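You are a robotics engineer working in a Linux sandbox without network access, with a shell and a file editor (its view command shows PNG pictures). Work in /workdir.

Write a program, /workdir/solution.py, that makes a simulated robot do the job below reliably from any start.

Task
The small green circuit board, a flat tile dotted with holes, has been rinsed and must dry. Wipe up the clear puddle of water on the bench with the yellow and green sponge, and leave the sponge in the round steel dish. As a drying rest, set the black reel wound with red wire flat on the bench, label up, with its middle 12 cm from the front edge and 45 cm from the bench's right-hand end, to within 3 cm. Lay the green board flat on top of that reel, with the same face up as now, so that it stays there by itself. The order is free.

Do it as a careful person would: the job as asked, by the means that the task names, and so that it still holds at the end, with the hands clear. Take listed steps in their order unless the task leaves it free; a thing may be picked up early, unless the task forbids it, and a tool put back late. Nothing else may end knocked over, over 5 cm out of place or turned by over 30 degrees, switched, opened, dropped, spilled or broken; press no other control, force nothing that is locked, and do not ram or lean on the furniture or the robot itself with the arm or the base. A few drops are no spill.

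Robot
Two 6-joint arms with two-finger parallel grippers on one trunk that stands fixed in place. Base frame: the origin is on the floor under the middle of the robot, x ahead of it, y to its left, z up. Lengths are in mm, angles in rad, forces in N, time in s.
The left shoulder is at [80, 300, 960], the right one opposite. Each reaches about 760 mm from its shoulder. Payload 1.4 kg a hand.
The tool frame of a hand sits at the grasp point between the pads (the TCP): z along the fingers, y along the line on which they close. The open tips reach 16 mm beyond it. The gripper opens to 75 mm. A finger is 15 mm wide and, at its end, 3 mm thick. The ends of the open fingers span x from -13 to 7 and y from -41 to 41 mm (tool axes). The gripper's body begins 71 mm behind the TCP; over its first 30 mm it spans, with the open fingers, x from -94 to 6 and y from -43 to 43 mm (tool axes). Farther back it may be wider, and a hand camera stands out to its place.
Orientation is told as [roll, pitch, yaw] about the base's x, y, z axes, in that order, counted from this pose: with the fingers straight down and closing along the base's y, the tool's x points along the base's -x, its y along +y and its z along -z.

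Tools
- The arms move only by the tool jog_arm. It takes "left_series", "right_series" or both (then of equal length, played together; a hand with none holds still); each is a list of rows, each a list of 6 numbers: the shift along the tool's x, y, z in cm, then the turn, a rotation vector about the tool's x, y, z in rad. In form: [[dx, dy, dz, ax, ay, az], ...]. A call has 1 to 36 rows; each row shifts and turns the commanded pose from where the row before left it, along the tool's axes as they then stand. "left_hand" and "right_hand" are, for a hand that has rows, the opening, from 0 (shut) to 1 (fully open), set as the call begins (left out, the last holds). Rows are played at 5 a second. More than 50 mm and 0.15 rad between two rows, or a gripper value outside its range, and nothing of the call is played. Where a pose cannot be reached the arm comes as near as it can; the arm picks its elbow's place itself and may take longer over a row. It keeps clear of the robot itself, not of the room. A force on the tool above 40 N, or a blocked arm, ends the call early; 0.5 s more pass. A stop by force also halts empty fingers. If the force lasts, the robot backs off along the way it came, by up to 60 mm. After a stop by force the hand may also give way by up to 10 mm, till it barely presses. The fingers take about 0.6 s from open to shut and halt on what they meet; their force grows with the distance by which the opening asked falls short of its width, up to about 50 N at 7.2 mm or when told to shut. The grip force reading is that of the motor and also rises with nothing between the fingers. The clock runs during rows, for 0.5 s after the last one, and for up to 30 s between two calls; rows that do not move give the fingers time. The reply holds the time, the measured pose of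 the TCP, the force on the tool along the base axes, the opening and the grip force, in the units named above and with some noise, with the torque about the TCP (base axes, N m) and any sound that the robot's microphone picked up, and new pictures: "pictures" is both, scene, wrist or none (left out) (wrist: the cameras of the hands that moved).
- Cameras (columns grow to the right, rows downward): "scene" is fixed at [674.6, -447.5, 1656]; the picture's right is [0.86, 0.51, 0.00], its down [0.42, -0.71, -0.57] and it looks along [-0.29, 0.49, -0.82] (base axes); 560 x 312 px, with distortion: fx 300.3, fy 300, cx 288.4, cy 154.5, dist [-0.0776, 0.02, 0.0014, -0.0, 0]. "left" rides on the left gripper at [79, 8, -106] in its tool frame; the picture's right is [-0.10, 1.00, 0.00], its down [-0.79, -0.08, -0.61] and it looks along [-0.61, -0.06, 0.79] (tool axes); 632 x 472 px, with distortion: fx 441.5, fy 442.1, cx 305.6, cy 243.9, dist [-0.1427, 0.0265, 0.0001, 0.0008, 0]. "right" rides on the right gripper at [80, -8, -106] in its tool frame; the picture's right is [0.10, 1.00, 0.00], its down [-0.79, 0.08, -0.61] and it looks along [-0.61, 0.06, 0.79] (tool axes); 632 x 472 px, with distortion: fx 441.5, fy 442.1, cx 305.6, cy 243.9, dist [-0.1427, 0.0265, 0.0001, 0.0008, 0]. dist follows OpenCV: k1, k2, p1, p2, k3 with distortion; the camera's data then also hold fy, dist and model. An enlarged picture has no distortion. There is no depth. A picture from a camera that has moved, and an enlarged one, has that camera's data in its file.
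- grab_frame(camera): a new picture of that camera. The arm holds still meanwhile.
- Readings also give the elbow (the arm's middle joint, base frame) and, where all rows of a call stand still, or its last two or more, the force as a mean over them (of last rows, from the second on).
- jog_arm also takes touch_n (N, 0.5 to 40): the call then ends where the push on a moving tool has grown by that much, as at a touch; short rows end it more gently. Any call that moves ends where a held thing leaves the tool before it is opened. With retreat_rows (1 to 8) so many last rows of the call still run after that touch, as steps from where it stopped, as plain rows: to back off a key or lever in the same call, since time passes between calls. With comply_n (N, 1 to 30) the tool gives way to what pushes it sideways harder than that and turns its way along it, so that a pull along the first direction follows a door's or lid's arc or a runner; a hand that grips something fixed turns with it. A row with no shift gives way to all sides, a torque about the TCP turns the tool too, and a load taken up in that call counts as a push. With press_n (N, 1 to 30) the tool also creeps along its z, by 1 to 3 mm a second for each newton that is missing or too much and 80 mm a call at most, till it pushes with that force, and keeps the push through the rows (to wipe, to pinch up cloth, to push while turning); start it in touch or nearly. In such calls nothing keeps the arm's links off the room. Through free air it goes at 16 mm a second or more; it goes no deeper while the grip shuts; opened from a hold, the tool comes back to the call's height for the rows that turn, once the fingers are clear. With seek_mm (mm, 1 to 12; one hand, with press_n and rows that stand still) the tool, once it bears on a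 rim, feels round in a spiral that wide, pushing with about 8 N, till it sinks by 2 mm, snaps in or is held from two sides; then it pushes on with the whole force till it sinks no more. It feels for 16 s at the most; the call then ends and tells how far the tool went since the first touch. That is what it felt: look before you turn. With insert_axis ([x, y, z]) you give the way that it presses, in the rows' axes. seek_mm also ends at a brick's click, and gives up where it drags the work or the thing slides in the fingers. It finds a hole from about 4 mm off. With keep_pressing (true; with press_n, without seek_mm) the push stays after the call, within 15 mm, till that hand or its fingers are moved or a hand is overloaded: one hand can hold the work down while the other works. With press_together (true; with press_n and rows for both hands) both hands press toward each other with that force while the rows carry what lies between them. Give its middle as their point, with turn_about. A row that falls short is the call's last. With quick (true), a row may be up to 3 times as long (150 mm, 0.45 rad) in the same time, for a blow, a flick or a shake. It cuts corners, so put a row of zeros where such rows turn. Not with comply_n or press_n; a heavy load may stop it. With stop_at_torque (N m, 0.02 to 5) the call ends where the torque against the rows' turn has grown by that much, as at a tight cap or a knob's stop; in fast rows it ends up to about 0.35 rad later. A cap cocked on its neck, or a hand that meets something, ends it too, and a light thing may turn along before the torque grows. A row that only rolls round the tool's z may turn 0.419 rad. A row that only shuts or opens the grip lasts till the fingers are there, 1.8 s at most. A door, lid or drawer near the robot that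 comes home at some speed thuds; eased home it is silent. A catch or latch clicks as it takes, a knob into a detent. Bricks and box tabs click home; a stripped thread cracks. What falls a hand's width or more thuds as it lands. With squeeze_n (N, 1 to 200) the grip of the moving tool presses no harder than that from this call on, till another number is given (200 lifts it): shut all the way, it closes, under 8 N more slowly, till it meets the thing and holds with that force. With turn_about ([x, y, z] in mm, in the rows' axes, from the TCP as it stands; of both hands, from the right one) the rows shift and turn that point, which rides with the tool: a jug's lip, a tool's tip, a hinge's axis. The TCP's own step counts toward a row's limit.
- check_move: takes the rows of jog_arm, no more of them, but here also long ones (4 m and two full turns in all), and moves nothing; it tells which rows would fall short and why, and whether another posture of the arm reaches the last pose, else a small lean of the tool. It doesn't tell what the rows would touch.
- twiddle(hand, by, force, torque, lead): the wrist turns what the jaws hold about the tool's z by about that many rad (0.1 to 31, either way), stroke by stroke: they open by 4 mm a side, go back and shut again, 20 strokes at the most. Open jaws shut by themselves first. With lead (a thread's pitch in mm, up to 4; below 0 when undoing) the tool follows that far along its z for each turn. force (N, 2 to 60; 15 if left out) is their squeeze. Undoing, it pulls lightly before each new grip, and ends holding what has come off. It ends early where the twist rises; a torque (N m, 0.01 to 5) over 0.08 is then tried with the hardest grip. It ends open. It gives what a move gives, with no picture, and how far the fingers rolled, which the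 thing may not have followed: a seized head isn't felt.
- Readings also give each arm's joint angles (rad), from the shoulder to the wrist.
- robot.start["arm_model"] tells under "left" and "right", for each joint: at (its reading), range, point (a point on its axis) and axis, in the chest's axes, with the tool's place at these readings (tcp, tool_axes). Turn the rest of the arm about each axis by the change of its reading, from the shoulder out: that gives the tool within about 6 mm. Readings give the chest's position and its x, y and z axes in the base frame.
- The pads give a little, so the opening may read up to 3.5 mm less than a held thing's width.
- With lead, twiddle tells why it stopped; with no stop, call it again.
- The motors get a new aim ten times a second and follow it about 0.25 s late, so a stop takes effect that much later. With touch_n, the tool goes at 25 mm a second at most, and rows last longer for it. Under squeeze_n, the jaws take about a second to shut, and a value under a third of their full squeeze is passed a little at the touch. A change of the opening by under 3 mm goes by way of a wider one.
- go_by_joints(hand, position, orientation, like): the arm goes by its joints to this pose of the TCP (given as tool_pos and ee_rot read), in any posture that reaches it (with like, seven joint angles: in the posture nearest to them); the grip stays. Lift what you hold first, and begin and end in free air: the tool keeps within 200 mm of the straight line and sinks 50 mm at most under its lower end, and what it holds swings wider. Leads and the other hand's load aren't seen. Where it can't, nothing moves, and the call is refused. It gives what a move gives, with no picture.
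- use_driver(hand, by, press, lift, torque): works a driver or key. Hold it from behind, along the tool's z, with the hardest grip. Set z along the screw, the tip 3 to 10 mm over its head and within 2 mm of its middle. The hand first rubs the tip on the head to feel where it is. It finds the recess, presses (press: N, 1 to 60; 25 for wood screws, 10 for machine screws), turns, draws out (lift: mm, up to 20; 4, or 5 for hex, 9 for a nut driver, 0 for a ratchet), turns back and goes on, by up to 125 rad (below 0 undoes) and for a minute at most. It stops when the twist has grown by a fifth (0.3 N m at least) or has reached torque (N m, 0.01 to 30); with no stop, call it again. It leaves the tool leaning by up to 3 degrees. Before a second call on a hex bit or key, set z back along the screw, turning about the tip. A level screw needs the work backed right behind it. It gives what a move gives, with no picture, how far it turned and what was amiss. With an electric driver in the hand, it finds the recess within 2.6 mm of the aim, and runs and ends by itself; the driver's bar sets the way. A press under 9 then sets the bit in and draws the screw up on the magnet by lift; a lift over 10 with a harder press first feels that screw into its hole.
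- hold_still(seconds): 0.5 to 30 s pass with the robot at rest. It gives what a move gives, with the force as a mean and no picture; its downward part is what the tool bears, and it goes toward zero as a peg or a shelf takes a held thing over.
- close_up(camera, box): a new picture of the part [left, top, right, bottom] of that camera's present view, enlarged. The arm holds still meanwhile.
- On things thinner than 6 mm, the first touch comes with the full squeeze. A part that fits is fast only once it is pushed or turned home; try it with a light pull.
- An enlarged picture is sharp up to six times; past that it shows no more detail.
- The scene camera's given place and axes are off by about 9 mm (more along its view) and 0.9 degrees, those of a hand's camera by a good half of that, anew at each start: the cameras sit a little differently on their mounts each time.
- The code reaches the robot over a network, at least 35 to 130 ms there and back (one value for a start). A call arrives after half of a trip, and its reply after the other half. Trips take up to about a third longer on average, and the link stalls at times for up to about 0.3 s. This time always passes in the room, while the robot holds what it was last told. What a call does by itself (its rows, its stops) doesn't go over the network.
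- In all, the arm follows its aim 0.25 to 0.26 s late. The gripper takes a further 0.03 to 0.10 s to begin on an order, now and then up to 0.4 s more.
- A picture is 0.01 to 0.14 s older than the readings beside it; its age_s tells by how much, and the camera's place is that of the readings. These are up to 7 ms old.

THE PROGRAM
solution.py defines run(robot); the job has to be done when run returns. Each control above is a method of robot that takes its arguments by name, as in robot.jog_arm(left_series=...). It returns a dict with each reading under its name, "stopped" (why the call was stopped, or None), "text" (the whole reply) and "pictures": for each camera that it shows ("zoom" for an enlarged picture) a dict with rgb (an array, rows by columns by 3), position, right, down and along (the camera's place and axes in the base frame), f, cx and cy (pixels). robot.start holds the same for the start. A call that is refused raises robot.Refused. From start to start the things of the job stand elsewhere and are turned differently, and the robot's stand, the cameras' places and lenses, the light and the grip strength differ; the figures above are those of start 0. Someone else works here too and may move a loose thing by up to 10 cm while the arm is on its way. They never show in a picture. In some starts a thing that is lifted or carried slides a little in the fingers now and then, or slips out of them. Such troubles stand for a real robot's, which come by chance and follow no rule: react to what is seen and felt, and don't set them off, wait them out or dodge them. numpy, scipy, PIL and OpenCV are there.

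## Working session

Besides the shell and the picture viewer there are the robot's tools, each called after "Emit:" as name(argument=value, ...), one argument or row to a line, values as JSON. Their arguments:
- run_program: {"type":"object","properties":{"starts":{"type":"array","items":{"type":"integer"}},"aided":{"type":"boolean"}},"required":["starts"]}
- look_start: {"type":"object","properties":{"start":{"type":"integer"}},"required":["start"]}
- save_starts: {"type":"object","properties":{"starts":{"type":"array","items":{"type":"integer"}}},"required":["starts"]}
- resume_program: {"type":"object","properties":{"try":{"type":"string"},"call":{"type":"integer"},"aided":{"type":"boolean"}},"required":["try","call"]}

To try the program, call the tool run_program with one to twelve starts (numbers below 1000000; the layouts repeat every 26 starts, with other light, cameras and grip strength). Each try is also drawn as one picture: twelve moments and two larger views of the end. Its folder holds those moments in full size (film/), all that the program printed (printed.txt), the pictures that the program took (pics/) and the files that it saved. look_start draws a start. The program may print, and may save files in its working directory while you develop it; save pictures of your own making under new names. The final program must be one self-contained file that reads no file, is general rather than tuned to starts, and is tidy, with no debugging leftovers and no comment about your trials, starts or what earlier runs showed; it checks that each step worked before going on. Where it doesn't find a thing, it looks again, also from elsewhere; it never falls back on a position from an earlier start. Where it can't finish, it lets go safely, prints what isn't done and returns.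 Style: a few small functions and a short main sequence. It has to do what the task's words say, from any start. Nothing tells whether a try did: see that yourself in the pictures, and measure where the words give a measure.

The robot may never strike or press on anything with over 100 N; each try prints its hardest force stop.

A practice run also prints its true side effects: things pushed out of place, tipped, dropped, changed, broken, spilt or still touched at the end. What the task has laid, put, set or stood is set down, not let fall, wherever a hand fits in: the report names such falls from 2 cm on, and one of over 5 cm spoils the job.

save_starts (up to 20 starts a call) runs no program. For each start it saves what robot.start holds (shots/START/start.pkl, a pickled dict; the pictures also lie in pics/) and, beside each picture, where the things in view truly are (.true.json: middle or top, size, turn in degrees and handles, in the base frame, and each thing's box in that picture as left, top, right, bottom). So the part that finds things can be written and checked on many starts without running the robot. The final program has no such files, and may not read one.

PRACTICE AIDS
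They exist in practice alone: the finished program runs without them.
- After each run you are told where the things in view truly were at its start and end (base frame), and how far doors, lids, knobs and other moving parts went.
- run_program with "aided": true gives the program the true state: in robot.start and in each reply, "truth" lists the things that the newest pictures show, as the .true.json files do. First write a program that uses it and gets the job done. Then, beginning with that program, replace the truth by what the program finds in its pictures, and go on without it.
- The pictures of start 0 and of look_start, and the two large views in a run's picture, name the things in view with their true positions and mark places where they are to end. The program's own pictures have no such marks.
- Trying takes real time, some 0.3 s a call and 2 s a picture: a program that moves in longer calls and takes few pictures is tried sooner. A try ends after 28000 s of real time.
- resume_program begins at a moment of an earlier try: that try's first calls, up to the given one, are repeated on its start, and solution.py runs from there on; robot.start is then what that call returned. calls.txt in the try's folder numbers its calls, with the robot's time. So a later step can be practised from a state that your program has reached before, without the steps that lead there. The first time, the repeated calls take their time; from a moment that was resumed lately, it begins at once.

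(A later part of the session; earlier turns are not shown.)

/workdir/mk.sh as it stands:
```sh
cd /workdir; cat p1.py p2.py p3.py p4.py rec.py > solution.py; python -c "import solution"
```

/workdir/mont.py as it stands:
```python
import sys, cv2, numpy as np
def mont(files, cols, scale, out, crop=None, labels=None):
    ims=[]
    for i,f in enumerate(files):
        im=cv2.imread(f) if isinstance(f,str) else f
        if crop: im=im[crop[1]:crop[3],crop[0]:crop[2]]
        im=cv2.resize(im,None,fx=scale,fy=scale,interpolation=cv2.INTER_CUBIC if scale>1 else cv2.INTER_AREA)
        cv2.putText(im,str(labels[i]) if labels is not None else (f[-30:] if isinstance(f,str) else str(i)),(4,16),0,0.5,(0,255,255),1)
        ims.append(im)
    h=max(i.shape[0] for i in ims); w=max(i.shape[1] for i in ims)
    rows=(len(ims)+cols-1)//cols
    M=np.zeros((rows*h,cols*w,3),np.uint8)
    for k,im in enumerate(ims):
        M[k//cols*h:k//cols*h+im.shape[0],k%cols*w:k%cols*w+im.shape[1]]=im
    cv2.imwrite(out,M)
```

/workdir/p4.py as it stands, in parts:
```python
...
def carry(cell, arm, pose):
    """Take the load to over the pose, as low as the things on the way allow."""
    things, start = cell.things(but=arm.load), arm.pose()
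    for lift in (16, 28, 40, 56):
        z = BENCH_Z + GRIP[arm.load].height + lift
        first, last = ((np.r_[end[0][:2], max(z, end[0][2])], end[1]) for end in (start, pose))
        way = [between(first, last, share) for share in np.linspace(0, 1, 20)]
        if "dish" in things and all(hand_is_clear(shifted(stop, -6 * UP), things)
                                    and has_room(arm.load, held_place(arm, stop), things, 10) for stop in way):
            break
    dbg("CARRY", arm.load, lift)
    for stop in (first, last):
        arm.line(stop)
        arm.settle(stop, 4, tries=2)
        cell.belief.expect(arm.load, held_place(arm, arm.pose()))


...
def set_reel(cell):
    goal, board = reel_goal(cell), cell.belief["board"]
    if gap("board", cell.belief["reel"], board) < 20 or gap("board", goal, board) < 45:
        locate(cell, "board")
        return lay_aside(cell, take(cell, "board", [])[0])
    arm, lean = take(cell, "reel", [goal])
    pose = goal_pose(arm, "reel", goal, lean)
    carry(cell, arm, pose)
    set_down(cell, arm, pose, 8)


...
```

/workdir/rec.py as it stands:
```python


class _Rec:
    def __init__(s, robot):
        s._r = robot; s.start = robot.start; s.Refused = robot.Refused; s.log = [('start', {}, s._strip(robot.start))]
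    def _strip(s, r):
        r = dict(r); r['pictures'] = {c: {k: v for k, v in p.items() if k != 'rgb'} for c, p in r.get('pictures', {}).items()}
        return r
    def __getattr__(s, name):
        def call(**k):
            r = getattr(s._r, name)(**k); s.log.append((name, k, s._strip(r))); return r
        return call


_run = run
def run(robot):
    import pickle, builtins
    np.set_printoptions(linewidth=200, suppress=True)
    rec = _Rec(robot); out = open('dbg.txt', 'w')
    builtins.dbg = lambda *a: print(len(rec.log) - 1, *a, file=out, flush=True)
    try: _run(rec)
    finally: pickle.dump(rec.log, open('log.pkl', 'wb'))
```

```bash
cd /workdir && sed -i 's/    set_down(cell, arm, pose, 8)/    set_down(cell, arm, pose, 14)/; s/for lift in (16, 28, 40, 56):/for lift in (20, 30, 40, 56):/' p4.py && sh mk.sh && grep -n "pose, 14\|for lift" p4.py
```

```text
177:    for lift in (20, 30, 40, 56):
305:    set_down(cell, arm, pose, 14)
```

Emit:
run_program(
  starts=[53,55,56,57,58,60,61,62,63,64,65],
)

```text
start 53: the program ran to its end; ended at 248 s after 148 calls; force stops 0; side effects: none; picture: runs/011_start53/film.png
truly, at the start (base frame, mm): sponge middle [495.0, -25.0, 876.0]; steel parts dish middle [581.0, -211.0, 881.0], turned -88.0 degrees; red wire reel middle [530.0, 210.0, 875.0], turned -90.0 degrees; lab bench top top [500.0, 350.0, 860.0], turned -90.0 degrees; green practice board middle [570.0, 90.0, 864.0], turned -90.0 degrees; rechargeable aa cell middle [650.0, 200.0, 867.0], turned 8.0 degrees; rechargeable aa cell middle [665.0, 235.0, 867.0], turned -18.0 degrees; rechargeable aa cell middle [645.0, 145.0, 867.0], turned 40.0 degrees; rechargeable aa cell middle [700.0, 160.0, 867.0], turned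 -65.0 degrees; pliers middle [663.0, 578.0, 868.0], turned -80.0 degrees; cross screwdriver middle [650.0, 0.0, 875.0], turned -85.0 degrees; scale power button middle [777.0, 170.0, 888.0], slid to -0.0 (shut 0.0, open 2.0); scale tare button middle [777.0, 110.0, 888.0], slid to -0.0 (shut 0.0, open 2.0); marker pen middle [715.0, 0.0, 869.0], turned -76.0 degrees; safety goggles middle [830.0, -100.0, 897.0], turned -90.0 degrees
truly, at the end (base frame, mm): sponge middle [582.0, -216.0, 890.0]; steel parts dish middle [581.0, -211.0, 881.0], turned -88.0 degrees; red wire reel middle [490.0, 10.0, 875.0], turned -111.0 degrees; green practice board middle [492.0, 7.0, 887.0], turned -123.0 degrees; rechargeable aa cell middle [650.0, 200.0, 867.0], turned 8.0 degrees; rechargeable aa cell middle [665.0, 235.0, 867.0], turned -18.0 degrees; rechargeable aa cell middle [645.0, 145.0, 867.0], turned 40.0 degrees
truly, parts that move: scale power button slides from 0 (shut) to 2 (open) mm: -0 at the start, -0 to -0 on the way, -0 at the end; scale tare button slides from 0 (shut) to 2 (open) mm: -0 at the start, -0 to -0 on the way, -0 at the end; cell test button slides from 0 (shut) to 2 (open) mm: -0 at the start, -0 to -0 on the way, -0 at the end; tester spring contact slides from 0 (shut) to 5 (open) mm: -0 at the start, -0 to -0 on the way, -0 at the end; charger spring contact slides from 0 (shut) to 5 (open) mm: -0 at the start, -0 to -0 on the way, -0 at the end

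start 55: the program ran to its end; ended at 254 s after 163 calls; force stops 0; side effects: none; picture: runs/011_start55/film.png
truly, at the start (base frame, mm): sponge middle [476.0, 1.0, 876.0]; steel parts dish middle [480.0, -194.0, 881.0], turned -140.0 degrees; red wire reel middle [530.0, 260.0, 875.0], turned -90.0 degrees; lab bench top top [500.0, 400.0, 860.0], turned -90.0 degrees; green practice board middle [570.0, 140.0, 864.0], turned -90.0 degrees; rechargeable aa cell middle [650.0, 250.0, 867.0], turned 8.0 degrees; rechargeable aa cell middle [665.0, 285.0, 867.0], turned -18.0 degrees; rechargeable aa cell middle [645.0, 195.0, 867.0], turned 40.0 degrees; cell tester middle [680.0, 380.0, 880.0], turned -90.0 degrees; 680 ohm resistor strip middle [650.0, 480.0, 861.0], turned -73.0 degrees; rechargeable aa cell middle [700.0, 210.0, 867.0], turned -65.0 degrees; cross screwdriver middle [650.0, 50.0, 875.0], turned -85.0 degrees; insulating tape middle [730.0, 490.0, 869.0], turned -90.0 degrees; scale power button middle [777.0, 220.0, 888.0], slid to -0.0 (shut 0.0, open 2.0); scale tare button middle [777.0, 160.0, 888.0], slid to -0.0 (shut 0.0, open 2.0); marker pen middle [715.0, 50.0, 869.0], turned -76.0 degrees
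truly, at the end (base frame, mm): sponge middle [484.0, -193.0, 890.0]; steel parts dish middle [480.0, -194.0, 881.0], turned -140.0 degrees; red wire reel middle [469.0, 74.0, 875.0], turned -114.0 degrees; lab bench top top [500.0, 400.0, 860.0], turned -90.0 degrees; green practice board middle [474.0, 69.0, 887.0], turned -118.0 degrees; rechargeable aa cell middle [650.0, 250.0, 867.0], turned 8.0 degrees; rechargeable aa cell middle [645.0, 195.0, 867.0], turned 40.0 degrees; rechargeable aa cell middle [665.0, 285.0, 867.0], turned -18.0 degrees; cell tester middle [680.0, 380.0, 880.0], turned -90.0 degrees; 680 ohm resistor strip middle [650.0, 480.0, 861.0], turned -73.0 degrees
truly, parts that move: scale power button slides from 0 (shut) to 2 (open) mm: -0 at the start, -0 to -0 on the way, -0 at the end; scale tare button slides from 0 (shut) to 2 (open) mm: -0 at the start, -0 to -0 on the way, -0 at the end; cell test button slides from 0 (shut) to 2 (open) mm: -0 at the start, -0 to -0 on the way, -0 at the end; tester spring contact slides from 0 (shut) to 5 (open) mm: -0 at the start, -0 to -0 on the way, -0 at the end
Trouble: the board is not where it was

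start 56: the program ran to its end; ended at 238 s after 144 calls; force stops 0; side effects: none; picture: runs/011_start56/film.png
truly, at the start (base frame, mm): sponge middle [462.0, 3.0, 876.0]; steel parts dish middle [508.0, -225.0, 881.0], turned 86.0 degrees; red wire reel middle [530.0, 210.0, 875.0], turned -90.0 degrees; lab bench top top [500.0, 350.0, 860.0], turned -90.0 degrees; green practice board middle [570.0, 90.0, 864.0], turned -90.0 degrees; rechargeable aa cell middle [650.0, 200.0, 867.0], turned 8.0 degrees; rechargeable aa cell middle [665.0, 235.0, 867.0], turned -18.0 degrees; cell tester middle [680.0, 330.0, 880.0], turned -90.0 degrees; 680 ohm resistor strip middle [650.0, 430.0, 861.0], turned -73.0 degrees; rechargeable aa cell middle [645.0, 145.0, 867.0], turned 40.0 degrees; rechargeable aa cell middle [700.0, 160.0, 867.0], turned -65.0 degrees; insulating tape middle [730.0, 440.0, 869.0], turned -90.0 degrees; cross screwdriver middle [650.0, 0.0, 875.0], turned -85.0 degrees; pliers middle [663.0, 578.0, 868.0], turned -80.0 degrees; scale power button middle [777.0, 170.0, 888.0], slid to -0.0 (shut 0.0, open 2.0); scale tare button middle [777.0, 110.0, 888.0], slid to -0.0 (shut 0.0, open 2.0)
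truly, at the end (base frame, mm): sponge middle [510.0, -225.0, 890.0]; steel parts dish middle [508.0, -225.0, 881.0], turned 86.0 degrees; red wire reel middle [471.0, 31.0, 875.0], turned -113.0 degrees; lab bench top top [500.0, 350.0, 860.0], turned -90.0 degrees; green practice board middle [473.0, 29.0, 887.0], turned -123.0 degrees; 680 ohm resistor strip middle [650.0, 430.0, 861.0], turned -73.0 degrees; rechargeable aa cell middle [650.0, 200.0, 867.0], turned 8.0 degrees; rechargeable aa cell middle [665.0, 235.0, 867.0], turned -18.0 degrees; cell tester middle [680.0, 330.0, 880.0], turned -90.0 degrees; rechargeable aa cell middle [645.0, 145.0, 867.0], turned 40.0 degrees
truly, parts that move: scale power button slides from 0 (shut) to 2 (open) mm: -0 at the start, -0 to -0 on the way, -0 at the end; scale tare button slides from 0 (shut) to 2 (open) mm: -0 at the start, -0 to -0 on the way, -0 at the end; tester spring contact slides from 0 (shut) to 5 (open) mm: -0 at the start, -0 to -0 on the way, -0 at the end; cell test button slides from 0 (shut) to 2 (open) mm: -0 at the start, -0 to -0 on the way, -0 at the end

start 57: the program ran to its end; ended at 229 s after 143 calls; force stops 0; side effects: none; picture: runs/011_start57/film.png
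truly, at the start (base frame, mm): sponge middle [444.0, -23.0, 876.0]; steel parts dish middle [377.0, -190.0, 881.0], turned -67.0 degrees; red wire reel middle [480.0, 210.0, 875.0], turned -90.0 degrees; lab bench top top [450.0, 350.0, 860.0], turned -90.0 degrees; green practice board middle [520.0, 90.0, 864.0], turned -90.0 degrees; rechargeable aa cell middle [600.0, 200.0, 867.0], turned 8.0 degrees; rechargeable aa cell middle [615.0, 235.0, 867.0], turned -18.0 degrees; cell tester middle [630.0, 330.0, 880.0], turned -90.0 degrees; 680 ohm resistor strip middle [600.0, 430.0, 861.0], turned -73.0 degrees; rechargeable aa cell middle [595.0, 145.0, 867.0], turned 40.0 degrees; safety goggles middle [780.0, -100.0, 897.0], turned -90.0 degrees; cross screwdriver middle [600.0, 0.0, 875.0], turned -85.0 degrees; marker pen middle [665.0, 0.0, 869.0], turned -76.0 degrees
truly, at the end (base frame, mm): sponge middle [378.0, -191.0, 890.0]; steel parts dish middle [377.0, -190.0, 881.0], turned -67.0 degrees; red wire reel middle [422.0, 30.0, 875.0], turned -115.0 degrees; lab bench top top [450.0, 350.0, 860.0], turned -90.0 degrees; green practice board middle [425.0, 28.0, 887.0], turned -126.0 degrees; 680 ohm resistor strip middle [600.0, 430.0, 861.0], turned -73.0 degrees; rechargeable aa cell middle [600.0, 200.0, 867.0], turned 8.0 degrees; rechargeable aa cell middle [595.0, 145.0, 867.0], turned 40.0 degrees; rechargeable aa cell middle [650.0, 160.0, 867.0], turned -65.0 degrees
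truly, parts that move: tester spring contact slides from 0 (shut) to 5 (open) mm: -0 at the start, -0 to -0 on the way, -0 at the end; cell test button slides from 0 (shut) to 2 (open) mm: -0 at the start, -0 to -0 on the way, -0 at the end; scale power button slides from 0 (shut) to 2 (open) mm: -0 at the start, -0 to -0 on the way, -0 at the end; scale tare button slides from 0 (shut) to 2 (open) mm: -0 at the start, -0 to -0 on the way, -0 at the end

start 58: the program ran to its end; ended at 230 s after 152 calls; force stops 0; side effects: none; picture: runs/011_start58/film.png
truly, at the start (base frame, mm): sponge middle [373.0, -33.0, 876.0]; steel parts dish middle [432.0, -254.0, 881.0], turned 136.0 degrees; red wire reel middle [480.0, 210.0, 875.0], turned -90.0 degrees; lab bench top top [450.0, 350.0, 860.0], turned -90.0 degrees; green practice board middle [520.0, 90.0, 864.0], turned -90.0 degrees; rechargeable aa cell middle [600.0, 200.0, 867.0], turned 8.0 degrees; rechargeable aa cell middle [615.0, 235.0, 867.0], turned -18.0 degrees; cell tester middle [630.0, 330.0, 880.0], turned -90.0 degrees; 680 ohm resistor strip middle [600.0, 430.0, 861.0], turned -73.0 degrees; rechargeable aa cell middle [595.0, 145.0, 867.0], turned 40.0 degrees; rechargeable aa cell middle [650.0, 160.0, 867.0], turned -65.0 degrees; insulating tape middle [680.0, 440.0, 869.0], turned -90.0 degrees; cross screwdriver middle [600.0, 0.0, 875.0], turned -85.0 degrees; pliers middle [613.0, 578.0, 868.0], turned -80.0 degrees; marker pen middle [665.0, 0.0, 869.0], turned -76.0 degrees; bench scale middle [790.0, 140.0, 874.0], turned -90.0 degrees
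truly, at the end (base frame, mm): sponge middle [435.0, -260.0, 890.0]; steel parts dish middle [432.0, -254.0, 881.0], turned 136.0 degrees; red wire reel middle [421.0, 31.0, 875.0], turned -113.0 degrees; lab bench top top [450.0, 350.0, 860.0], turned -90.0 degrees; green practice board middle [422.0, 28.0, 887.0], turned -126.0 degrees; 680 ohm resistor strip middle [600.0, 430.0, 861.0], turned -73.0 degrees; rechargeable aa cell middle [600.0, 200.0, 867.0], turned 8.0 degrees; rechargeable aa cell middle [615.0, 235.0, 867.0], turned -18.0 degrees; cell tester middle [630.0, 330.0, 880.0], turned -90.0 degrees; rechargeable aa cell middle [595.0, 145.0, 867.0], turned 40.0 degrees; rechargeable aa cell middle [650.0, 160.0, 867.0], turned -65.0 degrees; insulating tape middle [680.0, 440.0, 869.0], turned -90.0 degrees; pliers middle [613.0, 578.0, 868.0], turned -80.0 degrees; cross screwdriver middle [600.0, 0.0, 875.0], turned -85.0 degrees
truly, parts that move: scale power button slides from 0 (shut) to 2 (open) mm: -0 at the start, -0 to -0 on the way, -0 at the end; tester spring contact slides from 0 (shut) to 5 (open) mm: -0 at the start, -0 to -0 on the way, -0 at the end; scale tare button slides from 0 (shut) to 2 (open) mm: -0 at the start, -0 to -0 on the way, -0 at the end; cell test button slides from 0 (shut) to 2 (open) mm: -0 at the start, -0 to -0 on the way, -0 at the end

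start 60: the program ran to its end; ended at 553 s after 306 calls; force stops 2, the hardest at 40 N; side effects: sponge tipped; picture: runs/011_start60/film.png
truly, at the start (base frame, mm): sponge middle [510.0, -30.0, 876.0]; steel parts dish middle [540.0, -239.0, 881.0], turned -109.0 degrees; red wire reel middle [530.0, 210.0, 875.0], turned -90.0 degrees; lab bench top top [500.0, 350.0, 860.0], turned -90.0 degrees; green practice board middle [570.0, 90.0, 864.0], turned -90.0 degrees; rechargeable aa cell middle [650.0, 200.0, 867.0], turned 8.0 degrees; rechargeable aa cell middle [665.0, 235.0, 867.0], turned -18.0 degrees; rechargeable aa cell middle [645.0, 145.0, 867.0], turned 40.0 degrees; rechargeable aa cell middle [700.0, 160.0, 867.0], turned -65.0 degrees; cross screwdriver middle [650.0, 0.0, 875.0], turned -85.0 degrees; scale tare button middle [777.0, 110.0, 888.0], slid to -0.0 (shut 0.0, open 2.0); marker pen middle [715.0, 0.0, 869.0], turned -76.0 degrees; safety goggles middle [830.0, -100.0, 897.0], turned -90.0 degrees
truly, at the end (base frame, mm): sponge middle [521.0, -70.0, 892.0]; steel parts dish middle [540.0, -239.0, 881.0], turned -109.0 degrees; red wire reel middle [466.0, 53.0, 875.0], turned -109.0 degrees; lab bench top top [500.0, 350.0, 860.0], turned -90.0 degrees; green practice board middle [469.0, 50.0, 887.0], turned -120.0 degrees; rechargeable aa cell middle [650.0, 200.0, 867.0], turned 8.0 degrees; rechargeable aa cell middle [665.0, 235.0, 867.0], turned -18.0 degrees; rechargeable aa cell middle [645.0, 145.0, 867.0], turned 40.0 degrees
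truly, parts that move: scale tare button slides from 0 (shut) to 2 (open) mm: -0 at the start, -0 to -0 on the way, -0 at the end; scale power button slides from 0 (shut) to 2 (open) mm: -0 at the start, -0 to -0 on the way, -0 at the end; cell test button slides from 0 (shut) to 2 (open) mm: -0 at the start, -0 to -0 on the way, -0 at the end; tester spring contact slides from 0 (shut) to 5 (open) mm: -0 at the start, -0 to -0 on the way, -0 at the end
Trouble: the bench is still wet
Trouble: the sponge is not to be seen
Trouble: the sponge is not where it was
Trouble: the sponge lies where no hand can take it
Trouble: stopped in row 2 (right hand): the force on the tool passed its limit at 40 N (the readings are from after the stop); the commanded pose is now the measured one
Trouble: the sponge lies where no hand can take it
Trouble: stopped in row 2 (right hand): the force on the tool passed its limit at 40 N (the readings are from after the stop); the commanded pose is now the measured one
Trouble: the sponge lies where no hand can take it
Trouble: the sponge lies where no hand can take it
Trouble: the sponge lies where no hand can take it
Trouble: a finger has come down on the board
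Not done: wiping up and leaving the sponge in the dish

start 61: the program ran to its end; ended at 289 s after 189 calls; force stops 0; side effects: none; picture: runs/011_start61/film.png
truly, at the start (base frame, mm): sponge middle [437.0, -12.0, 876.0]; steel parts dish middle [448.0, -247.0, 881.0], turned 42.0 degrees; red wire reel middle [480.0, 210.0, 875.0], turned -90.0 degrees; lab bench top top [450.0, 350.0, 860.0], turned -90.0 degrees; green practice board middle [520.0, 90.0, 864.0], turned -90.0 degrees; rechargeable aa cell middle [600.0, 200.0, 867.0], turned 8.0 degrees; 680 ohm resistor strip middle [600.0, 430.0, 861.0], turned -73.0 degrees; rechargeable aa cell middle [595.0, 145.0, 867.0], turned 40.0 degrees; insulating tape middle [680.0, 440.0, 869.0], turned -90.0 degrees; cross screwdriver middle [600.0, 0.0, 875.0], turned -85.0 degrees; pliers middle [613.0, 578.0, 868.0], turned -80.0 degrees
truly, at the end (base frame, mm): sponge middle [449.0, -246.0, 890.0]; steel parts dish middle [448.0, -247.0, 881.0], turned 42.0 degrees; red wire reel middle [436.0, 36.0, 875.0], turned -120.0 degrees; lab bench top top [450.0, 350.0, 860.0], turned -90.0 degrees; green practice board middle [437.0, 34.0, 887.0], turned -124.0 degrees; rechargeable aa cell middle [600.0, 200.0, 867.0], turned 8.0 degrees; rechargeable aa cell middle [595.0, 145.0, 867.0], turned 40.0 degrees; rechargeable aa cell middle [650.0, 160.0, 867.0], turned -65.0 degrees
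truly, parts that move: scale power button slides from 0 (shut) to 2 (open) mm: -0 at the start, -0 to -0 on the way, -0 at the end; scale tare button slides from 0 (shut) to 2 (open) mm: -0 at the start, -0 to -0 on the way, -0 at the end; cell test button slides from 0 (shut) to 2 (open) mm: -0 at the start, -0 to -0 on the way, -0 at the end; charger spring contact slides from 0 (shut) to 5 (open) mm: -0 at the start, -0 to -0 on the way, -0 at the end; tester spring contact slides from 0 (shut) to 5 (open) mm: -0 at the start, -0 to -0 on the way, -0 at the end; top pedestal drawer slides from 0 (shut) to 455 (open) mm: 0 at the start, 0 to 0 on the way, 0 at the end
Trouble: a finger has come down on the board
Trouble: a finger has come down on the board

start 62: the program ran to its end; ended at 236 s after 147 calls; force stops 0; side effects: none; picture: runs/011_start62/film.png
truly, at the start (base frame, mm): sponge middle [398.0, -81.0, 876.0]; steel parts dish middle [468.0, -251.0, 881.0], turned 140.0 degrees; red wire reel middle [480.0, 210.0, 875.0], turned -90.0 degrees; lab bench top top [450.0, 350.0, 860.0], turned -90.0 degrees; green practice board middle [520.0, 90.0, 864.0], turned -90.0 degrees; rechargeable aa cell middle [600.0, 200.0, 867.0], turned 8.0 degrees; rechargeable aa cell middle [615.0, 235.0, 867.0], turned -18.0 degrees; cell tester middle [630.0, 330.0, 880.0], turned -90.0 degrees; rechargeable aa cell middle [595.0, 145.0, 867.0], turned 40.0 degrees; rechargeable aa cell middle [650.0, 160.0, 867.0], turned -65.0 degrees; cross screwdriver middle [600.0, 0.0, 875.0], turned -85.0 degrees; marker pen middle [665.0, 0.0, 869.0], turned -76.0 degrees
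truly, at the end (base frame, mm): sponge middle [471.0, -253.0, 890.0]; steel parts dish middle [468.0, -251.0, 881.0], turned 140.0 degrees; red wire reel middle [421.0, 36.0, 875.0], turned -116.0 degrees; lab bench top top [450.0, 350.0, 860.0], turned -90.0 degrees; green practice board middle [424.0, 33.0, 887.0], turned -125.0 degrees; rechargeable aa cell middle [600.0, 200.0, 867.0], turned 8.0 degrees; rechargeable aa cell middle [595.0, 145.0, 867.0], turned 40.0 degrees; rechargeable aa cell middle [650.0, 160.0, 867.0], turned -65.0 degrees
truly, parts that move: tester spring contact slides from 0 (shut) to 5 (open) mm: -0 at the start, -0 to -0 on the way, -0 at the end; cell test button slides from 0 (shut) to 2 (open) mm: -0 at the start, -0 to -0 on the way, -0 at the end; scale power button slides from 0 (shut) to 2 (open) mm: -0 at the start, -0 to -0 on the way, -0 at the end; scale tare button slides from 0 (shut) to 2 (open) mm: -0 at the start, -0 to -0 on the way, -0 at the end; charger spring contact slides from 0 (shut) to 5 (open) mm: -0 at the start, -0 to -0 on the way, -0 at the end

start 63: the program ran to its end; ended at 402 s after 268 calls; force stops 0; side effects: none; picture: runs/011_start63/film.png
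truly, at the start (base frame, mm): sponge middle [478.0, -78.0, 876.0]; steel parts dish middle [486.0, -291.0, 881.0], turned -138.0 degrees; red wire reel middle [530.0, 160.0, 875.0], turned -90.0 degrees; lab bench top top [500.0, 300.0, 860.0], turned -90.0 degrees; green practice board middle [570.0, 40.0, 864.0], turned -90.0 degrees; rechargeable aa cell middle [650.0, 150.0, 867.0], turned 8.0 degrees; rechargeable aa cell middle [645.0, 95.0, 867.0], turned 40.0 degrees; rechargeable aa cell middle [700.0, 110.0, 867.0], turned -65.0 degrees; cross screwdriver middle [650.0, -50.0, 875.0], turned -85.0 degrees; scale tare button middle [777.0, 60.0, 888.0], slid to -0.0 (shut 0.0, open 2.0)
truly, at the end (base frame, mm): sponge middle [492.0, -297.0, 890.0]; steel parts dish middle [486.0, -291.0, 881.0], turned -138.0 degrees; red wire reel middle [469.0, -17.0, 875.0], turned -103.0 degrees; green practice board middle [470.0, -19.0, 887.0], turned -127.0 degrees; rechargeable aa cell middle [650.0, 150.0, 867.0], turned 8.0 degrees
truly, parts that move: scale tare button slides from 0 (shut) to 2 (open) mm: -0 at the start, -0 to -0 on the way, -0 at the end; tester spring contact slides from 0 (shut) to 5 (open) mm: -0 at the start, -0 to -0 on the way, -0 at the end; cell test button slides from 0 (shut) to 2 (open) mm: -0 at the start, -0 to -0 on the way, -0 at the end; scale power button slides from 0 (shut) to 2 (open) mm: -0 at the start, -0 to -0 on the way, -0 at the end; charger spring contact slides from 0 (shut) to 5 (open) mm: -0 at the start, -0 to -0 on the way, -0 at the end
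Trouble: the reel is not where it was
Trouble: the reel is not where it was
Trouble: the board does not come down

start 64: the program ran to its end; ended at 337 s after 225 calls; force stops 0; side effects: none; picture: runs/011_start64/film.png
truly, at the start (base frame, mm): sponge middle [518.0, -84.0, 876.0]; steel parts dish middle [406.0, -290.0, 881.0], turned -84.0 degrees; red wire reel middle [530.0, 160.0, 875.0], turned -90.0 degrees; lab bench top top [500.0, 300.0, 860.0], turned -90.0 degrees; green practice board middle [570.0, 40.0, 864.0], turned -90.0 degrees; 680 ohm resistor strip middle [650.0, 380.0, 861.0], turned -73.0 degrees; cell tester middle [680.0, 280.0, 880.0], turned -90.0 degrees; rechargeable aa cell middle [665.0, 185.0, 867.0], turned -18.0 degrees; rechargeable aa cell middle [650.0, 150.0, 867.0], turned 8.0 degrees; cross screwdriver middle [650.0, -50.0, 875.0], turned -85.0 degrees; rechargeable aa cell middle [645.0, 95.0, 867.0], turned 40.0 degrees; marker pen middle [715.0, -50.0, 869.0], turned -76.0 degrees; safety goggles middle [830.0, -150.0, 897.0], turned -90.0 degrees; insulating tape middle [730.0, 390.0, 869.0], turned -90.0 degrees; pliers middle [663.0, 528.0, 868.0], turned -80.0 degrees; rechargeable aa cell middle [700.0, 110.0, 867.0], turned -65.0 degrees
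truly, at the end (base frame, mm): sponge middle [408.0, -292.0, 890.0]; steel parts dish middle [406.0, -290.0, 881.0], turned -84.0 degrees; red wire reel middle [467.0, -19.0, 875.0], turned -81.0 degrees; lab bench top top [500.0, 300.0, 860.0], turned -90.0 degrees; green practice board middle [467.0, -22.0, 887.0], turned -127.0 degrees; 680 ohm resistor strip middle [650.0, 380.0, 861.0], turned -73.0 degrees; cell tester middle [680.0, 280.0, 880.0], turned -90.0 degrees; rechargeable aa cell middle [650.0, 150.0, 867.0], turned 8.0 degrees; rechargeable aa cell middle [665.0, 185.0, 867.0], turned -18.0 degrees
truly, parts that move: cell test button slides from 0 (shut) to 2 (open) mm: -0 at the start, -0 to -0 on the way, -0 at the end; scale power button slides from 0 (shut) to 2 (open) mm: -0 at the start, -0 to -0 on the way, -0 at the end; scale tare button slides from 0 (shut) to 2 (open) mm: -0 at the start, -0 to -0 on the way, -0 at the end; tester spring contact slides from 0 (shut) to 5 (open) mm: -0 at the start, -0 to -0 on the way, -0 at the end
Trouble: the reel is not where it was

start 65: the program ran to its end; ended at 358 s after 230 calls; force stops 0; side effects: none; picture: runs/011_start65/film.png
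truly, at the start (base frame, mm): sponge middle [553.0, -37.0, 876.0]; steel parts dish middle [487.0, -239.0, 881.0], turned 87.0 degrees; red wire reel middle [530.0, 210.0, 875.0], turned -90.0 degrees; lab bench top top [500.0, 350.0, 860.0], turned -90.0 degrees; green practice board middle [570.0, 90.0, 864.0], turned -90.0 degrees; rechargeable aa cell middle [650.0, 200.0, 867.0], turned 8.0 degrees; rechargeable aa cell middle [665.0, 235.0, 867.0], turned -18.0 degrees; cell tester middle [680.0, 330.0, 880.0], turned -90.0 degrees; 680 ohm resistor strip middle [650.0, 430.0, 861.0], turned -73.0 degrees; rechargeable aa cell middle [645.0, 145.0, 867.0], turned 40.0 degrees; rechargeable aa cell middle [700.0, 160.0, 867.0], turned -65.0 degrees; insulating tape middle [730.0, 440.0, 869.0], turned -90.0 degrees; cross screwdriver middle [650.0, 0.0, 875.0], turned -85.0 degrees; pliers middle [663.0, 578.0, 868.0], turned -80.0 degrees; marker pen middle [715.0, 0.0, 869.0], turned -76.0 degrees
truly, at the end (base frame, mm): sponge middle [490.0, -241.0, 890.0]; steel parts dish middle [487.0, -239.0, 881.0], turned 87.0 degrees; red wire reel middle [465.0, 31.0, 875.0], turned -71.0 degrees; lab bench top top [500.0, 350.0, 860.0], turned -90.0 degrees; green practice board middle [467.0, 29.0, 887.0], turned -124.0 degrees; 680 ohm resistor strip middle [650.0, 430.0, 861.0], turned -73.0 degrees; rechargeable aa cell middle [650.0, 200.0, 867.0], turned 8.0 degrees; rechargeable aa cell middle [665.0, 235.0, 867.0], turned -18.0 degrees; cell tester middle [680.0, 330.0, 880.0], turned -90.0 degrees; rechargeable aa cell middle [645.0, 145.0, 867.0], turned 40.0 degrees
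truly, parts that move: tester spring contact slides from 0 (shut) to 5 (open) mm: -0 at the start, -0 to -0 on the way, -0 at the end; scale tare button slides from 0 (shut) to 2 (open) mm: -0 at the start, -0 to -0 on the way, -0 at the end; scale power button slides from 0 (shut) to 2 (open) mm: -0 at the start, -0 to -0 on the way, -0 at the end; cell test button slides from 0 (shut) to 2 (open) mm: -0 at the start, -0 to -0 on the way, -0 at the end; charger spring contact slides from 0 (shut) to 5 (open) mm: -0 at the start, -0 to -0 on the way, -0 at the end
Trouble: a finger has come down on the board
Trouble: the reel is not where it was
```

```bash
cd /workdir; for s in 53 55 56 57 58 60 61 62 63 64 65; do r=011_start$s; echo == $r $(grep -o "SURVEY \[[^]]*\]" runs/$r/dbg.txt) ; grep -E " side |REEL OFF" runs/$r/dbg.txt | cut -c1-70 | (head -3; tail -1) | tr '\n' ';'; grep "REEL OFF" runs/$r/dbg.txt | tail -1 | cut -c1-50; done
```

```text
== 011_start53 SURVEY [ 373.3062941 -436.30061332 860. 0. ]
20 side 0 373 0.019999999999999962 633 2292 638.0;22 side 1 -436 -2.7755575615628914e-17 83 116 164.0;81 REEL OFF [ 49.96005201 203.45076586   0.00397792   0.00001402];145 REEL OFF [-1.48575536  7.14970786 -0.04236915 
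== 011_start55 SURVEY [ 353.70511517 -377.31600705 860. 0. ]
20 side 0 354 -2.7755575615628914e-17 831 2673 638.0;22 side 1 -370 -0.01500000000000002 82 84 164.0;80 REEL OFF [ 62.63519648 190.08996655  -0.00840174  -0.00001347];160 REEL OFF [ 6.20850229 -4.36912683  0.06207193 
== 011_start56 SURVEY [ 351.77062918 -425.3680576 860. 0. ]
20 side 0 351 0.004999999999999977 716 2352 638.0;22 side 1 -420 -0.010000000000000023 83 105 164.0;81 REEL OFF [ 64.99630893 187.15327209  -0.03587221  -0.00002058];141 REEL OFF [ 1.42877462  4.70712406 -0.01699524 
== 011_start57 SURVEY [ 298.85221511 -423.84870492 860. 0. ]
20 side 0 298 -2.7755575615628914e-17 310 2283 638.0;22 side 1 -422 -0.005000000000000025 83 107 164.0;75 REEL OFF [ 64.30076468 185.25583921  -0.07388988  -0.0000092 ];140 REEL OFF [ 4.3519374   0.88129894  0.03696213 
== 011_start58 SURVEY [ 301.16823013 -420.76978296 860. 0. ]
20 side 0 302 -2.7755575615628914e-17 230 1469 638.0;22 side 1 -418 -0.005000000000000025 83 150 164.0;84 REEL OFF [ 62.51884355 184.24570723  -0.11042545  -0.00000728];149 REEL OFF [ 2.78808113  1.48444975 -0.01533895 
== 011_start60 SURVEY [ 349.93108677 -410.40209579 860. 0. ]
20 side 0 350 0.009999999999999967 395 2357 594.0;22 side 1 -433 0.05499999999999994 69 84 153.99999999999994;220 REEL OFF [ 63.70472214 164.07708516  -0.07787224  -0.00001303];303 REEL OFF [-2.18114638  2.89837431 -0.03674891 
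== 011_start61 SURVEY [ 316.12763262 -427.5333456 860. 0. ]
20 side 0 315 0.024999999999999967 167 1017 638.0;22 side 1 -415 -0.030000000000000013 83 133 164.0;79 REEL OFF [ 60.97058238 186.18376192  -0.01204516   0.00001428];186 REEL OFF [ 4.62494742 14.2853878  -0.03019849 
== 011_start62 SURVEY [ 298.0075896 -421.05902168 860. 0. ]
20 side 0 298 -0.010000000000000023 246 1583 624.0;22 side 1 -430 0.024999999999999967 78 105 164.0;79 REEL OFF [ 73.6674185  181.0204335   -0.02586329   0.00000604];144 REEL OFF [ 6.85437876  3.6573544  -0.01405474 
== 011_start63 SURVEY [ 351.35772449 -474.88321229 860. 0. ]
20 side 0 352 -2.7755575615628914e-17 782 2409 638.0;22 side 1 -474 -2.7755575615628914e-17 83 164 164.00000000000006;80 REEL OFF [ 63.3705061  184.23130491   0.00230555  -0.00000377];265 REEL OFF [-0.66765129  4.05909737  0.0033832  
== 011_start64 SURVEY [ 352.18882429 -475.59777087 860. 0. ]
20 side 0 352 -2.7755575615628914e-17 703 2219 638.0;22 side 1 -472 -0.005000000000000025 83 249 164.0;80 REEL OFF [ 63.72916333 185.94681359  -0.07035985   0.00000142];222 REEL OFF [-2.33781106  3.66972697  0.0124129  
== 011_start65 SURVEY [ 351.6890689 -423.59535774 860. 0. ]
20 side 0 352 -2.7755575615628914e-17 790 2299 638.0;22 side 1 -420 -0.005000000000000025 82 119 163.99999999999994;76 REEL OFF [ 62.84174614 184.39553805  -0.02883467   0.00000339];227 REEL OFF [-1.97273478  3.92607269 -0.00747352 
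```

View /workdir/runs/011_start60/film.png

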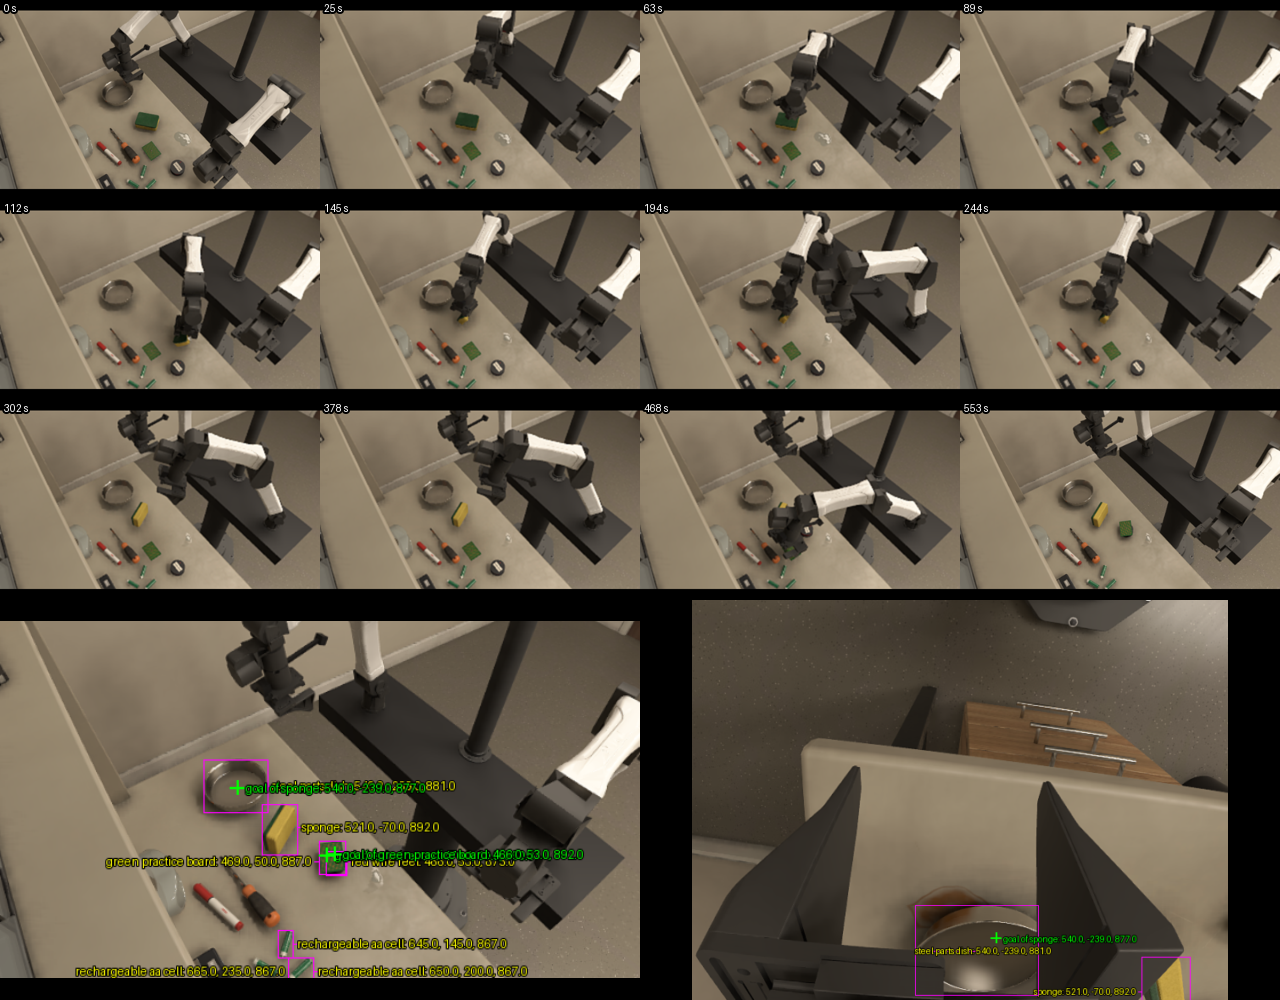

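```bash
cd /workdir && grep -v "share\|settle" runs/011_start60/dbg.txt | sed -n '/SURVEY/,/TROUBLE/p' | cut -c1-330 | head -70; for s in 53 61; do sed -n '1,/SURVEY/p' runs/011_start$s/dbg.txt | grep -E "share|SURVEY" | cut -c1-400 | sed 's/  */ /g'; done
```

```text
25 SURVEY [ 349.93108677 -410.40209579  860.            0.        ] {'board': array([554.52933515, 143.90719466, 888.09401429,   1.6769111 ]), 'dish': array([ 557.5, -197.5,  860. ,    0. ]), 'reel': array([533.72784816, 202.76116021, 859.78588073,  -0.0000087 ]), 'sponge': array([510.5846132 ,  19.83316447, 866.09202947,   2.41
28 spot sponge [511.49  14.56 865.83   2.41   0.14  -0.04   0.01]
28 NUDGE right [511.48877443  14.55783727 907.83408927] [511.48877443  14.55783727 907.83408927] [0.         0.         0.         0.87266463] 30.0000000000743
30 spot sponge [509.31   3.06 866.01   2.4    0.11  -0.04  -0.  ]
31 grip 42 43.2 0.1
40 grip 75.0 75.0 0.1
42 spot sponge [524.6   10.46 868.08   3.25   0.13  -0.06   0.  ]
42 PLAN sponge right 6 30
44 spot sponge [520.95   1.32 864.27   3.23   0.13  -0.05   0.  ]
49 spot sponge [521.35  -7.06 865.65   3.23   0.12  -0.05   0.  ]
56 AT sponge [ 1.76179338 -2.73984467  1.68952419] [-5.3 -2.8  1.5]
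57 grip 0 43.4 5.9
57 CARRY sponge 20
64 WIPED [-4.9  6.9 14.5] [-3.  -3.6  3.9] 28.7
64 CARRY sponge 20
71 WIPED [ 27.  -18.5  10.7] [2.2 0.9 7.3] 28.6
71 CARRY sponge 20
79 water [417. 122. 860.] 535.5 step 0.043 other 0.00
79 CARRY sponge 20
86 WIPED [-4.9  7.7 14.8] [-2.1 -2.2  5.1] 28.7
86 CARRY sponge 20
93 WIPED [14.5 -6.5 13.5] [2.4 1.6 7.3] 25.7
93 CARRY sponge 20
101 water [415. 123. 860.] 414.0 step 0.043 other 0.00
101 CARRY sponge 20
108 WIPED [-3.5  8.4 14.7] [-2.6 -2.1  6.1] 25.7
108 CARRY sponge 20
115 WIPED [ 23.3 -17.   13.7] [-0.3 -2.3  5.7] 25.7
115 CARRY sponge 20
123 water [414. 126. 860.] 279.0 step 0.042 other 0.00
123 TROUBLE the bench is still wet
20 board left share 0.86 strain 6.0 vis 77 rms 0.02 [642.328 62.41 860.002 -0.125 -0. 0.001 -0. ]
20 board left share 0.71 strain 1.1 vis 90 rms 0.17 [471.7 -48.316 860.002 1.927 -0. -0. 0. ]
20 board left share 0.71 strain 2.0 vis 75 rms 0.17 [509.517 -29.86 860.012 1.969 0. -0. 0. ]
20 sponge left share 0.68 strain 5.3 vis 87 rms 0.20 [514.961 -53.478 860.1 0.152 -0. -0.003 0.025]
20 sponge left share 0.71 strain 21.9 vis 47 rms 0.36 [612.531 52.725 859.786 1.435 0.001 0.004 -0.058]
20 sponge left share 0.24 strain 11.2 vis 90 rms 1.18 [741.088 134.184 859.848 1.375 0.001 0.002 -0.041]
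20 reel left share 1.00 strain 49.5 vis 90 rms 0.36 [571.167 196.629 860.406 0. -0. -0.004 0.04 ]
20 reel left share 1.00 strain 48.5 vis 90 rms 0.46 [572.143 193.678 860.403 0. -0. -0.004 0.04 ]
20 board left share 0.79 strain 7.3 vis 90 rms 0.00 [652.645 69.066 859.861 -0.083 0. 0.002 -0.003]
20 board left share 0.80 strain 1.4 vis 90 rms 0.01 [646.904 62.521 854.557 -0.096 -0.021 0.024 -0.001]
20 board left share 0.78 strain 7.8 vis 90 rms 0.16 [648.996 38.803 859.914 -0.118 -0.001 0.002 -0.002]
20 board left share 0.79 strain 7.4 vis 90 rms 0.02 [652.43 69.438 859.863 -0.082 0. 0.002 -0.003]
20 board left share 0.44 strain 2.4 vis 90 rms 0.50 [517.345 -91.535 860.001 1.929 0. -0.002 0. ]
20 board left share 1.00 strain 3.3 vis 90 rms 0.01 [597.843 63.949 887.912 1.511 -0.015 -0.141 0.001]
20 sponge left share 0.75 strain 45.0 vis 88 rms 0.26 [631.202 79.142 859.746 1.497 -0. 0.003 -0.07 ]
20 sponge left share 0.64 strain 18.9 vis 78 rms 0.28 [524.532 -56.842 860.224 0.24 -0.002 -0.004 0.052]
20 sponge left share 0.22 strain 6.7 vis 90 rms 0.56 [731.495 192.457 859.908 -0.315 -0. -0. -0.024]
20 reel left share 1.00 strain 18.0 vis 90 rms 0.28 [564.359 185.891 860.214 0. -0.001 -0.003 0.022]
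20 board left share 1.00 strain 1.9 vis 90 rms 0.01 [589.346 53.568 875.727 1.547 -0.069 -0.105 -0. ]
20 sponge left share 0.72 strain 42.1 vis 90 rms 0.36 [518.442 -62.207 860.364 0.348 -0.005 -0.005 0.076]
20 sponge left share 0.27 strain 1.4 vis 90 rms 0.37 [573.679 68.326 859.996 1.587 -0.002 -0. -0.001]
20 board right share 0.53 strain 0.0 vis 76 rms 0.17 [511.704 10.578 860. 0.486 0. 0. -0. ]
20 board right share 0.59 strain 0.0 vis 69 rms 0.15 [489.915 -15.123 882.033 0.483 0.003 -0.001 -0. ]
20 sponge right share 0.69 strain 0.4 vis 53 rms 0.12 [516.475 -5.999 860.002 0.496 -0. 0. -0.001]
20 board right share 0.34 strain 0.4 vis 90 rms 0.17 [576.455 50.314 875.883 1.671 0.025 -0.043 0. ]
20 board right share 0.59 strain 1.0 vis 90 rms 0.18 [498.963 -13.488 860.017 2.034 -0. -0. 0. ]
20 board right share 0.95 strain 3.1 vis 80 rms 0.20 [572.088 89.971 860.016 1.575 -0. -0. 0. ]
20 sponge right share 0.94 strain 7.1 vis 90 rms 0.16 [509.974 -42.783 859.9 0.372 -0.001 -0.002 -0.027]
20 board right share 0.68 strain 1.6 vis 82 rms 0.13 [495.859 -32.162 860.118 1.948 0.001 0. 0.002]
20 board right share 0.72 strain 3.4 vis 80 rms 0.12 [490.619 -40.845 875.112 1.896 -0.031 -0.134 -0.001]
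20 sponge right share 1.00 strain 2.0 vis 72 rms 0.13 [505.774 -38.423 859.937 0.374 -0. -0.001 -0.017]
20 reel right share 1.00 strain 9.6 vis 90 rms 0.40 [544.54 200.694 859.796 0. -0.002 0.002 -0.025]
20 board right share 1.00 strain 5.1 vis 90 rms 0.15 [582.421 78.335 860.231 1.556 0.002 -0. 0.004]
20 sponge right share 1.00 strain 0.7 vis 88 rms 0.11 [505.217 -38.72 859.962 0.404 0.001 -0.001 -0.009]
20 reel right share 0.76 strain 2.5 vis 34 rms 0.33 [543.559 200.63 859.873 0. -0.001 0.001 -0.014]
20 reel right share 0.52 strain 2.6 vis 34 rms 0.32 [543.735 200.547 859.872 0. -0.001 0.001 -0.014]
25 SURVEY [ 373.3062941 -436.30061332 860. 0. ] {'board': array([582.34820987, 77.21170124, 860.30685187, 1.55996429]), 'dish': array([ 591.25, -227.5 , 860. , 0. ]), 'reel': array([542.01299892, 198.52694934, 859.74581222, 0.00000873]), 'sponge': array([505.26050789, -38.52571659, 859.94938168, 0.40461533])} [446.96570968 117.76013503 860. ] 1540
20 reel left share 0.68 strain 0.1 vis 44 rms 0.13 [499.362 211.031 859.999 -0. 0. 0. -0. ]
20 board left share 0.87 strain 8.4 vis 70 rms 0.14 [604.715 76.534 859.985 -0.065 -0. 0. -0. ]
20 board left share 0.62 strain 1.4 vis 84 rms 0.18 [468.799 -61.551 860.019 0.211 0. 0. 0. ]
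20 board left share 0.62 strain 1.4 vis 85 rms 0.09 [455.218 -3.33 860.016 0.203 0. 0. 0. ]
20 sponge left share 0.69 strain 37.0 vis 83 rms 0.46 [480.772 -23.218 860.312 1.791 0.002 -0.005 0.071]
20 sponge left share 0.48 strain 0.0 vis 48 rms 0.15 [553.048 83.378 859.997 -0.05 0. 0. -0.001]
20 sponge left share 0.32 strain 28.1 vis 90 rms 0.50 [740.45 244.893 859.856 -0.159 -0.001 0.002 -0.039]
20 reel left share 0.97 strain 56.9 vis 90 rms 0.45 [526.257 204.97 860.446 0. -0. -0.004 0.044]
20 reel left share 0.78 strain 45.1 vis 90 rms 0.59 [530.344 202.817 860.394 0. -0. -0.003 0.04 ]
20 board left share 0.76 strain 14.9 vis 90 rms 0.13 [607.674 85.27 859.833 0.004 -0. 0.002 -0.003]
20 board left share 0.76 strain 0.9 vis 90 rms 0.02 [588.552 71.285 858.941 -0.042 -0.055 0.07 -0. ]
20 board left share 0.76 strain 15.1 vis 90 rms 0.13 [607.179 84.975 859.834 0.002 -0. 0.002 -0.003]
20 board left share 0.76 strain 15.1 vis 90 rms 0.13 [607.237 85.089 859.833 0.003 -0. 0.002 -0.003]
20 board left share 0.74 strain 17.5 vis 90 rms 0.16 [608.142 53.053 859.843 -0.052 -0.001 0.002 -0.003]
20 board left share 1.00 strain 4.4 vis 90 rms 0.01 [555.122 69.019 888.766 1.58 -0.012 -0.163 0.001]
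20 sponge left share 0.64 strain 21.5 vis 83 rms 0.42 [477.577 -44.773 860.224 1.807 -0.001 -0.005 0.054]
20 sponge left share 0.72 strain 51.1 vis 90 rms 0.25 [587.844 88.004 859.748 1.557 -0.001 0.003 -0.072]
20 sponge left share 0.26 strain 32.0 vis 90 rms 0.38 [718.1 224.431 859.849 0.149 -0.001 0.001 -0.042]
20 reel left share 0.94 strain 11.2 vis 61 rms 0.23 [515.991 187.282 860.182 -0. -0.001 -0.001 0.02 ]
20 board left share 1.00 strain 2.5 vis 73 rms 0.01 [541.208 53.439 878.802 1.603 -0.071 -0.139 -0. ]
20 sponge left share 0.71 strain 17.8 vis 86 rms 0.30 [465.384 -55.583 860.233 1.84 -0.003 -0.003 0.049]
20 sponge left share 0.35 strain 0.8 vis 54 rms 0.20 [529.612 66.98 859.995 1.66 -0.001 -0.001 -0.001]
20 board right share 0.68 strain 0.2 vis 52 rms 0.15 [448.524 -8.043 860. 0.151 -0. 0. -0. ]
20 board right share 0.65 strain 0.9 vis 49 rms 0.14 [429.317 -30.153 881.457 0.212 0.025 0.071 -0. ]
20 sponge right share 0.40 strain 0.2 vis 36 rms 0.12 [406.639 -24.7 860.002 0.137 -0. 0. 0. ]
20 board right share 0.30 strain 9.1 vis 90 rms 0.67 [506.383 9.355 881.346 0.87 -0.216 -0.1 0. ]
20 board right share 0.75 strain 1.1 vis 65 rms 0.15 [441.398 -17.262 860.016 0.206 -0. 0. 0. ]
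20 board right share 0.37 strain 7.5 vis 90 rms 0.72 [678.4 117.111 859.997 0.721 0. 0. -0. ]
20 board right share 0.74 strain 4.4 vis 55 rms 0.12 [406.867 -58.582 884.736 0.291 -0.005 0.181 0. ]
20 board right share 0.31 strain 13.8 vis 88 rms 1.22 [616.773 75.691 883.089 1.61 0.134 0.32 0. ]
20 sponge right share 0.63 strain 2.9 vis 41 rms 0.14 [432.083 -1.348 859.981 1.792 0. 0. -0.006]
20 reel right share 0.62 strain 14.1 vis 63 rms 1.11 [648.584 82.224 860.025 -0. 0. 0.001 0.005]
20 reel right share 0.40 strain 11.6 vis 85 rms 0.89 [588.684 6.939 860.012 0. 0.001 0.001 0.002]
20 board right share 1.00 strain 2.9 vis 90 rms 0.01 [513.564 95.527 859.998 1.6 -0. 0. -0. ]
20 sponge right share 1.00 strain 2.1 vis 90 rms 0.12 [434.369 -9.067 859.937 1.797 0. 0.001 -0.016]
20 reel right share 0.36 strain 0.1 vis 90 rms 0.70 [693.866 -22.515 860.012 -0. 0. 0.001 0.001]
20 reel right share 1.00 strain 10.0 vis 69 rms 0.18 [474.95 218.233 859.778 0. -0.002 0.001 -0.025]
20 board right share 1.00 strain 2.0 vis 90 rms 0.12 [535.392 79.765 860.161 1.509 0.002 -0. 0.003]
20 sponge right share 1.00 strain 0.6 vis 45 rms 0.10 [450.073 -19.414 859.958 1.732 0. 0. -0.01 ]
20 reel right share 1.00 strain 3.0 vis 64 rms 0.22 [501.084 204.873 859.86 -0. -0.002 0. -0.014]
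25 SURVEY [ 316.12763262 -427.5333456 860. 0. ] {'board': array([538.41499279, 81.53310751, 860.24082766, 1.54485702]), 'dish': array([ 458.75, -255. , 860. , 0. ]), 'reel': array([500.78355949, 204.57413082, 859.92472525, -0.00000165]), 'sponge': array([450.84094076, -19.82162962, 859.91049285, 1.73880822])} [402.66559431 113.60988723 860. ] 1462
```

```bash
cd /workdir && ls runs/011_start60/pics/*.png | tr '\n' ' ' | sed 's#runs/011_start60/pics/##g'; python -c "
from mont import mont
import glob
f=sorted(glob.glob('runs/011_start60/pics/*.png'))
mont(f[13:25],4,0.6,'v/a.png',labels=[x[-14:] for x in f[13:25]])"
```

```text
000_left.png 000_right.png 000_scene.png 003_left.png 008_left.png 011_left.png 013_left.png 015_right.png 019_right.png 021_right.png 024_right.png 027_right.png 031_left.png 035_right.png 037_right.png 053_right.png 055_right.png 061_right.png 098_left.png 124_left.png 149_left.png 168_right.png 170_right.png 174_left.png 176_left.png 179_right.png 182_right.png 184_right.png 187_left.png 189_left.png 192_left.png 195_right.png 197_right.png 199_right.png 203_left.png 205_left.png 207_left.png 211_right.png 213_right.png 215_right.png 218_left.png 220_left.png 224_right.png 226_right.png 228_right.png 231_left.png 233_left.png 236_left.png 239_right.png 241_right.png 243_right.png 248_right.png 250_right.png 252_right.png 254_right.png 257_left.png 259_left.png 262_left.png 283_right.png 286_left.png 288_left.png 290_left.png 296_left.png 304_right.png 308_left.png 310_left.png 312_left.png 315_left.png 328_left.png 342_right.png 346_left.png 348_left.png 
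```

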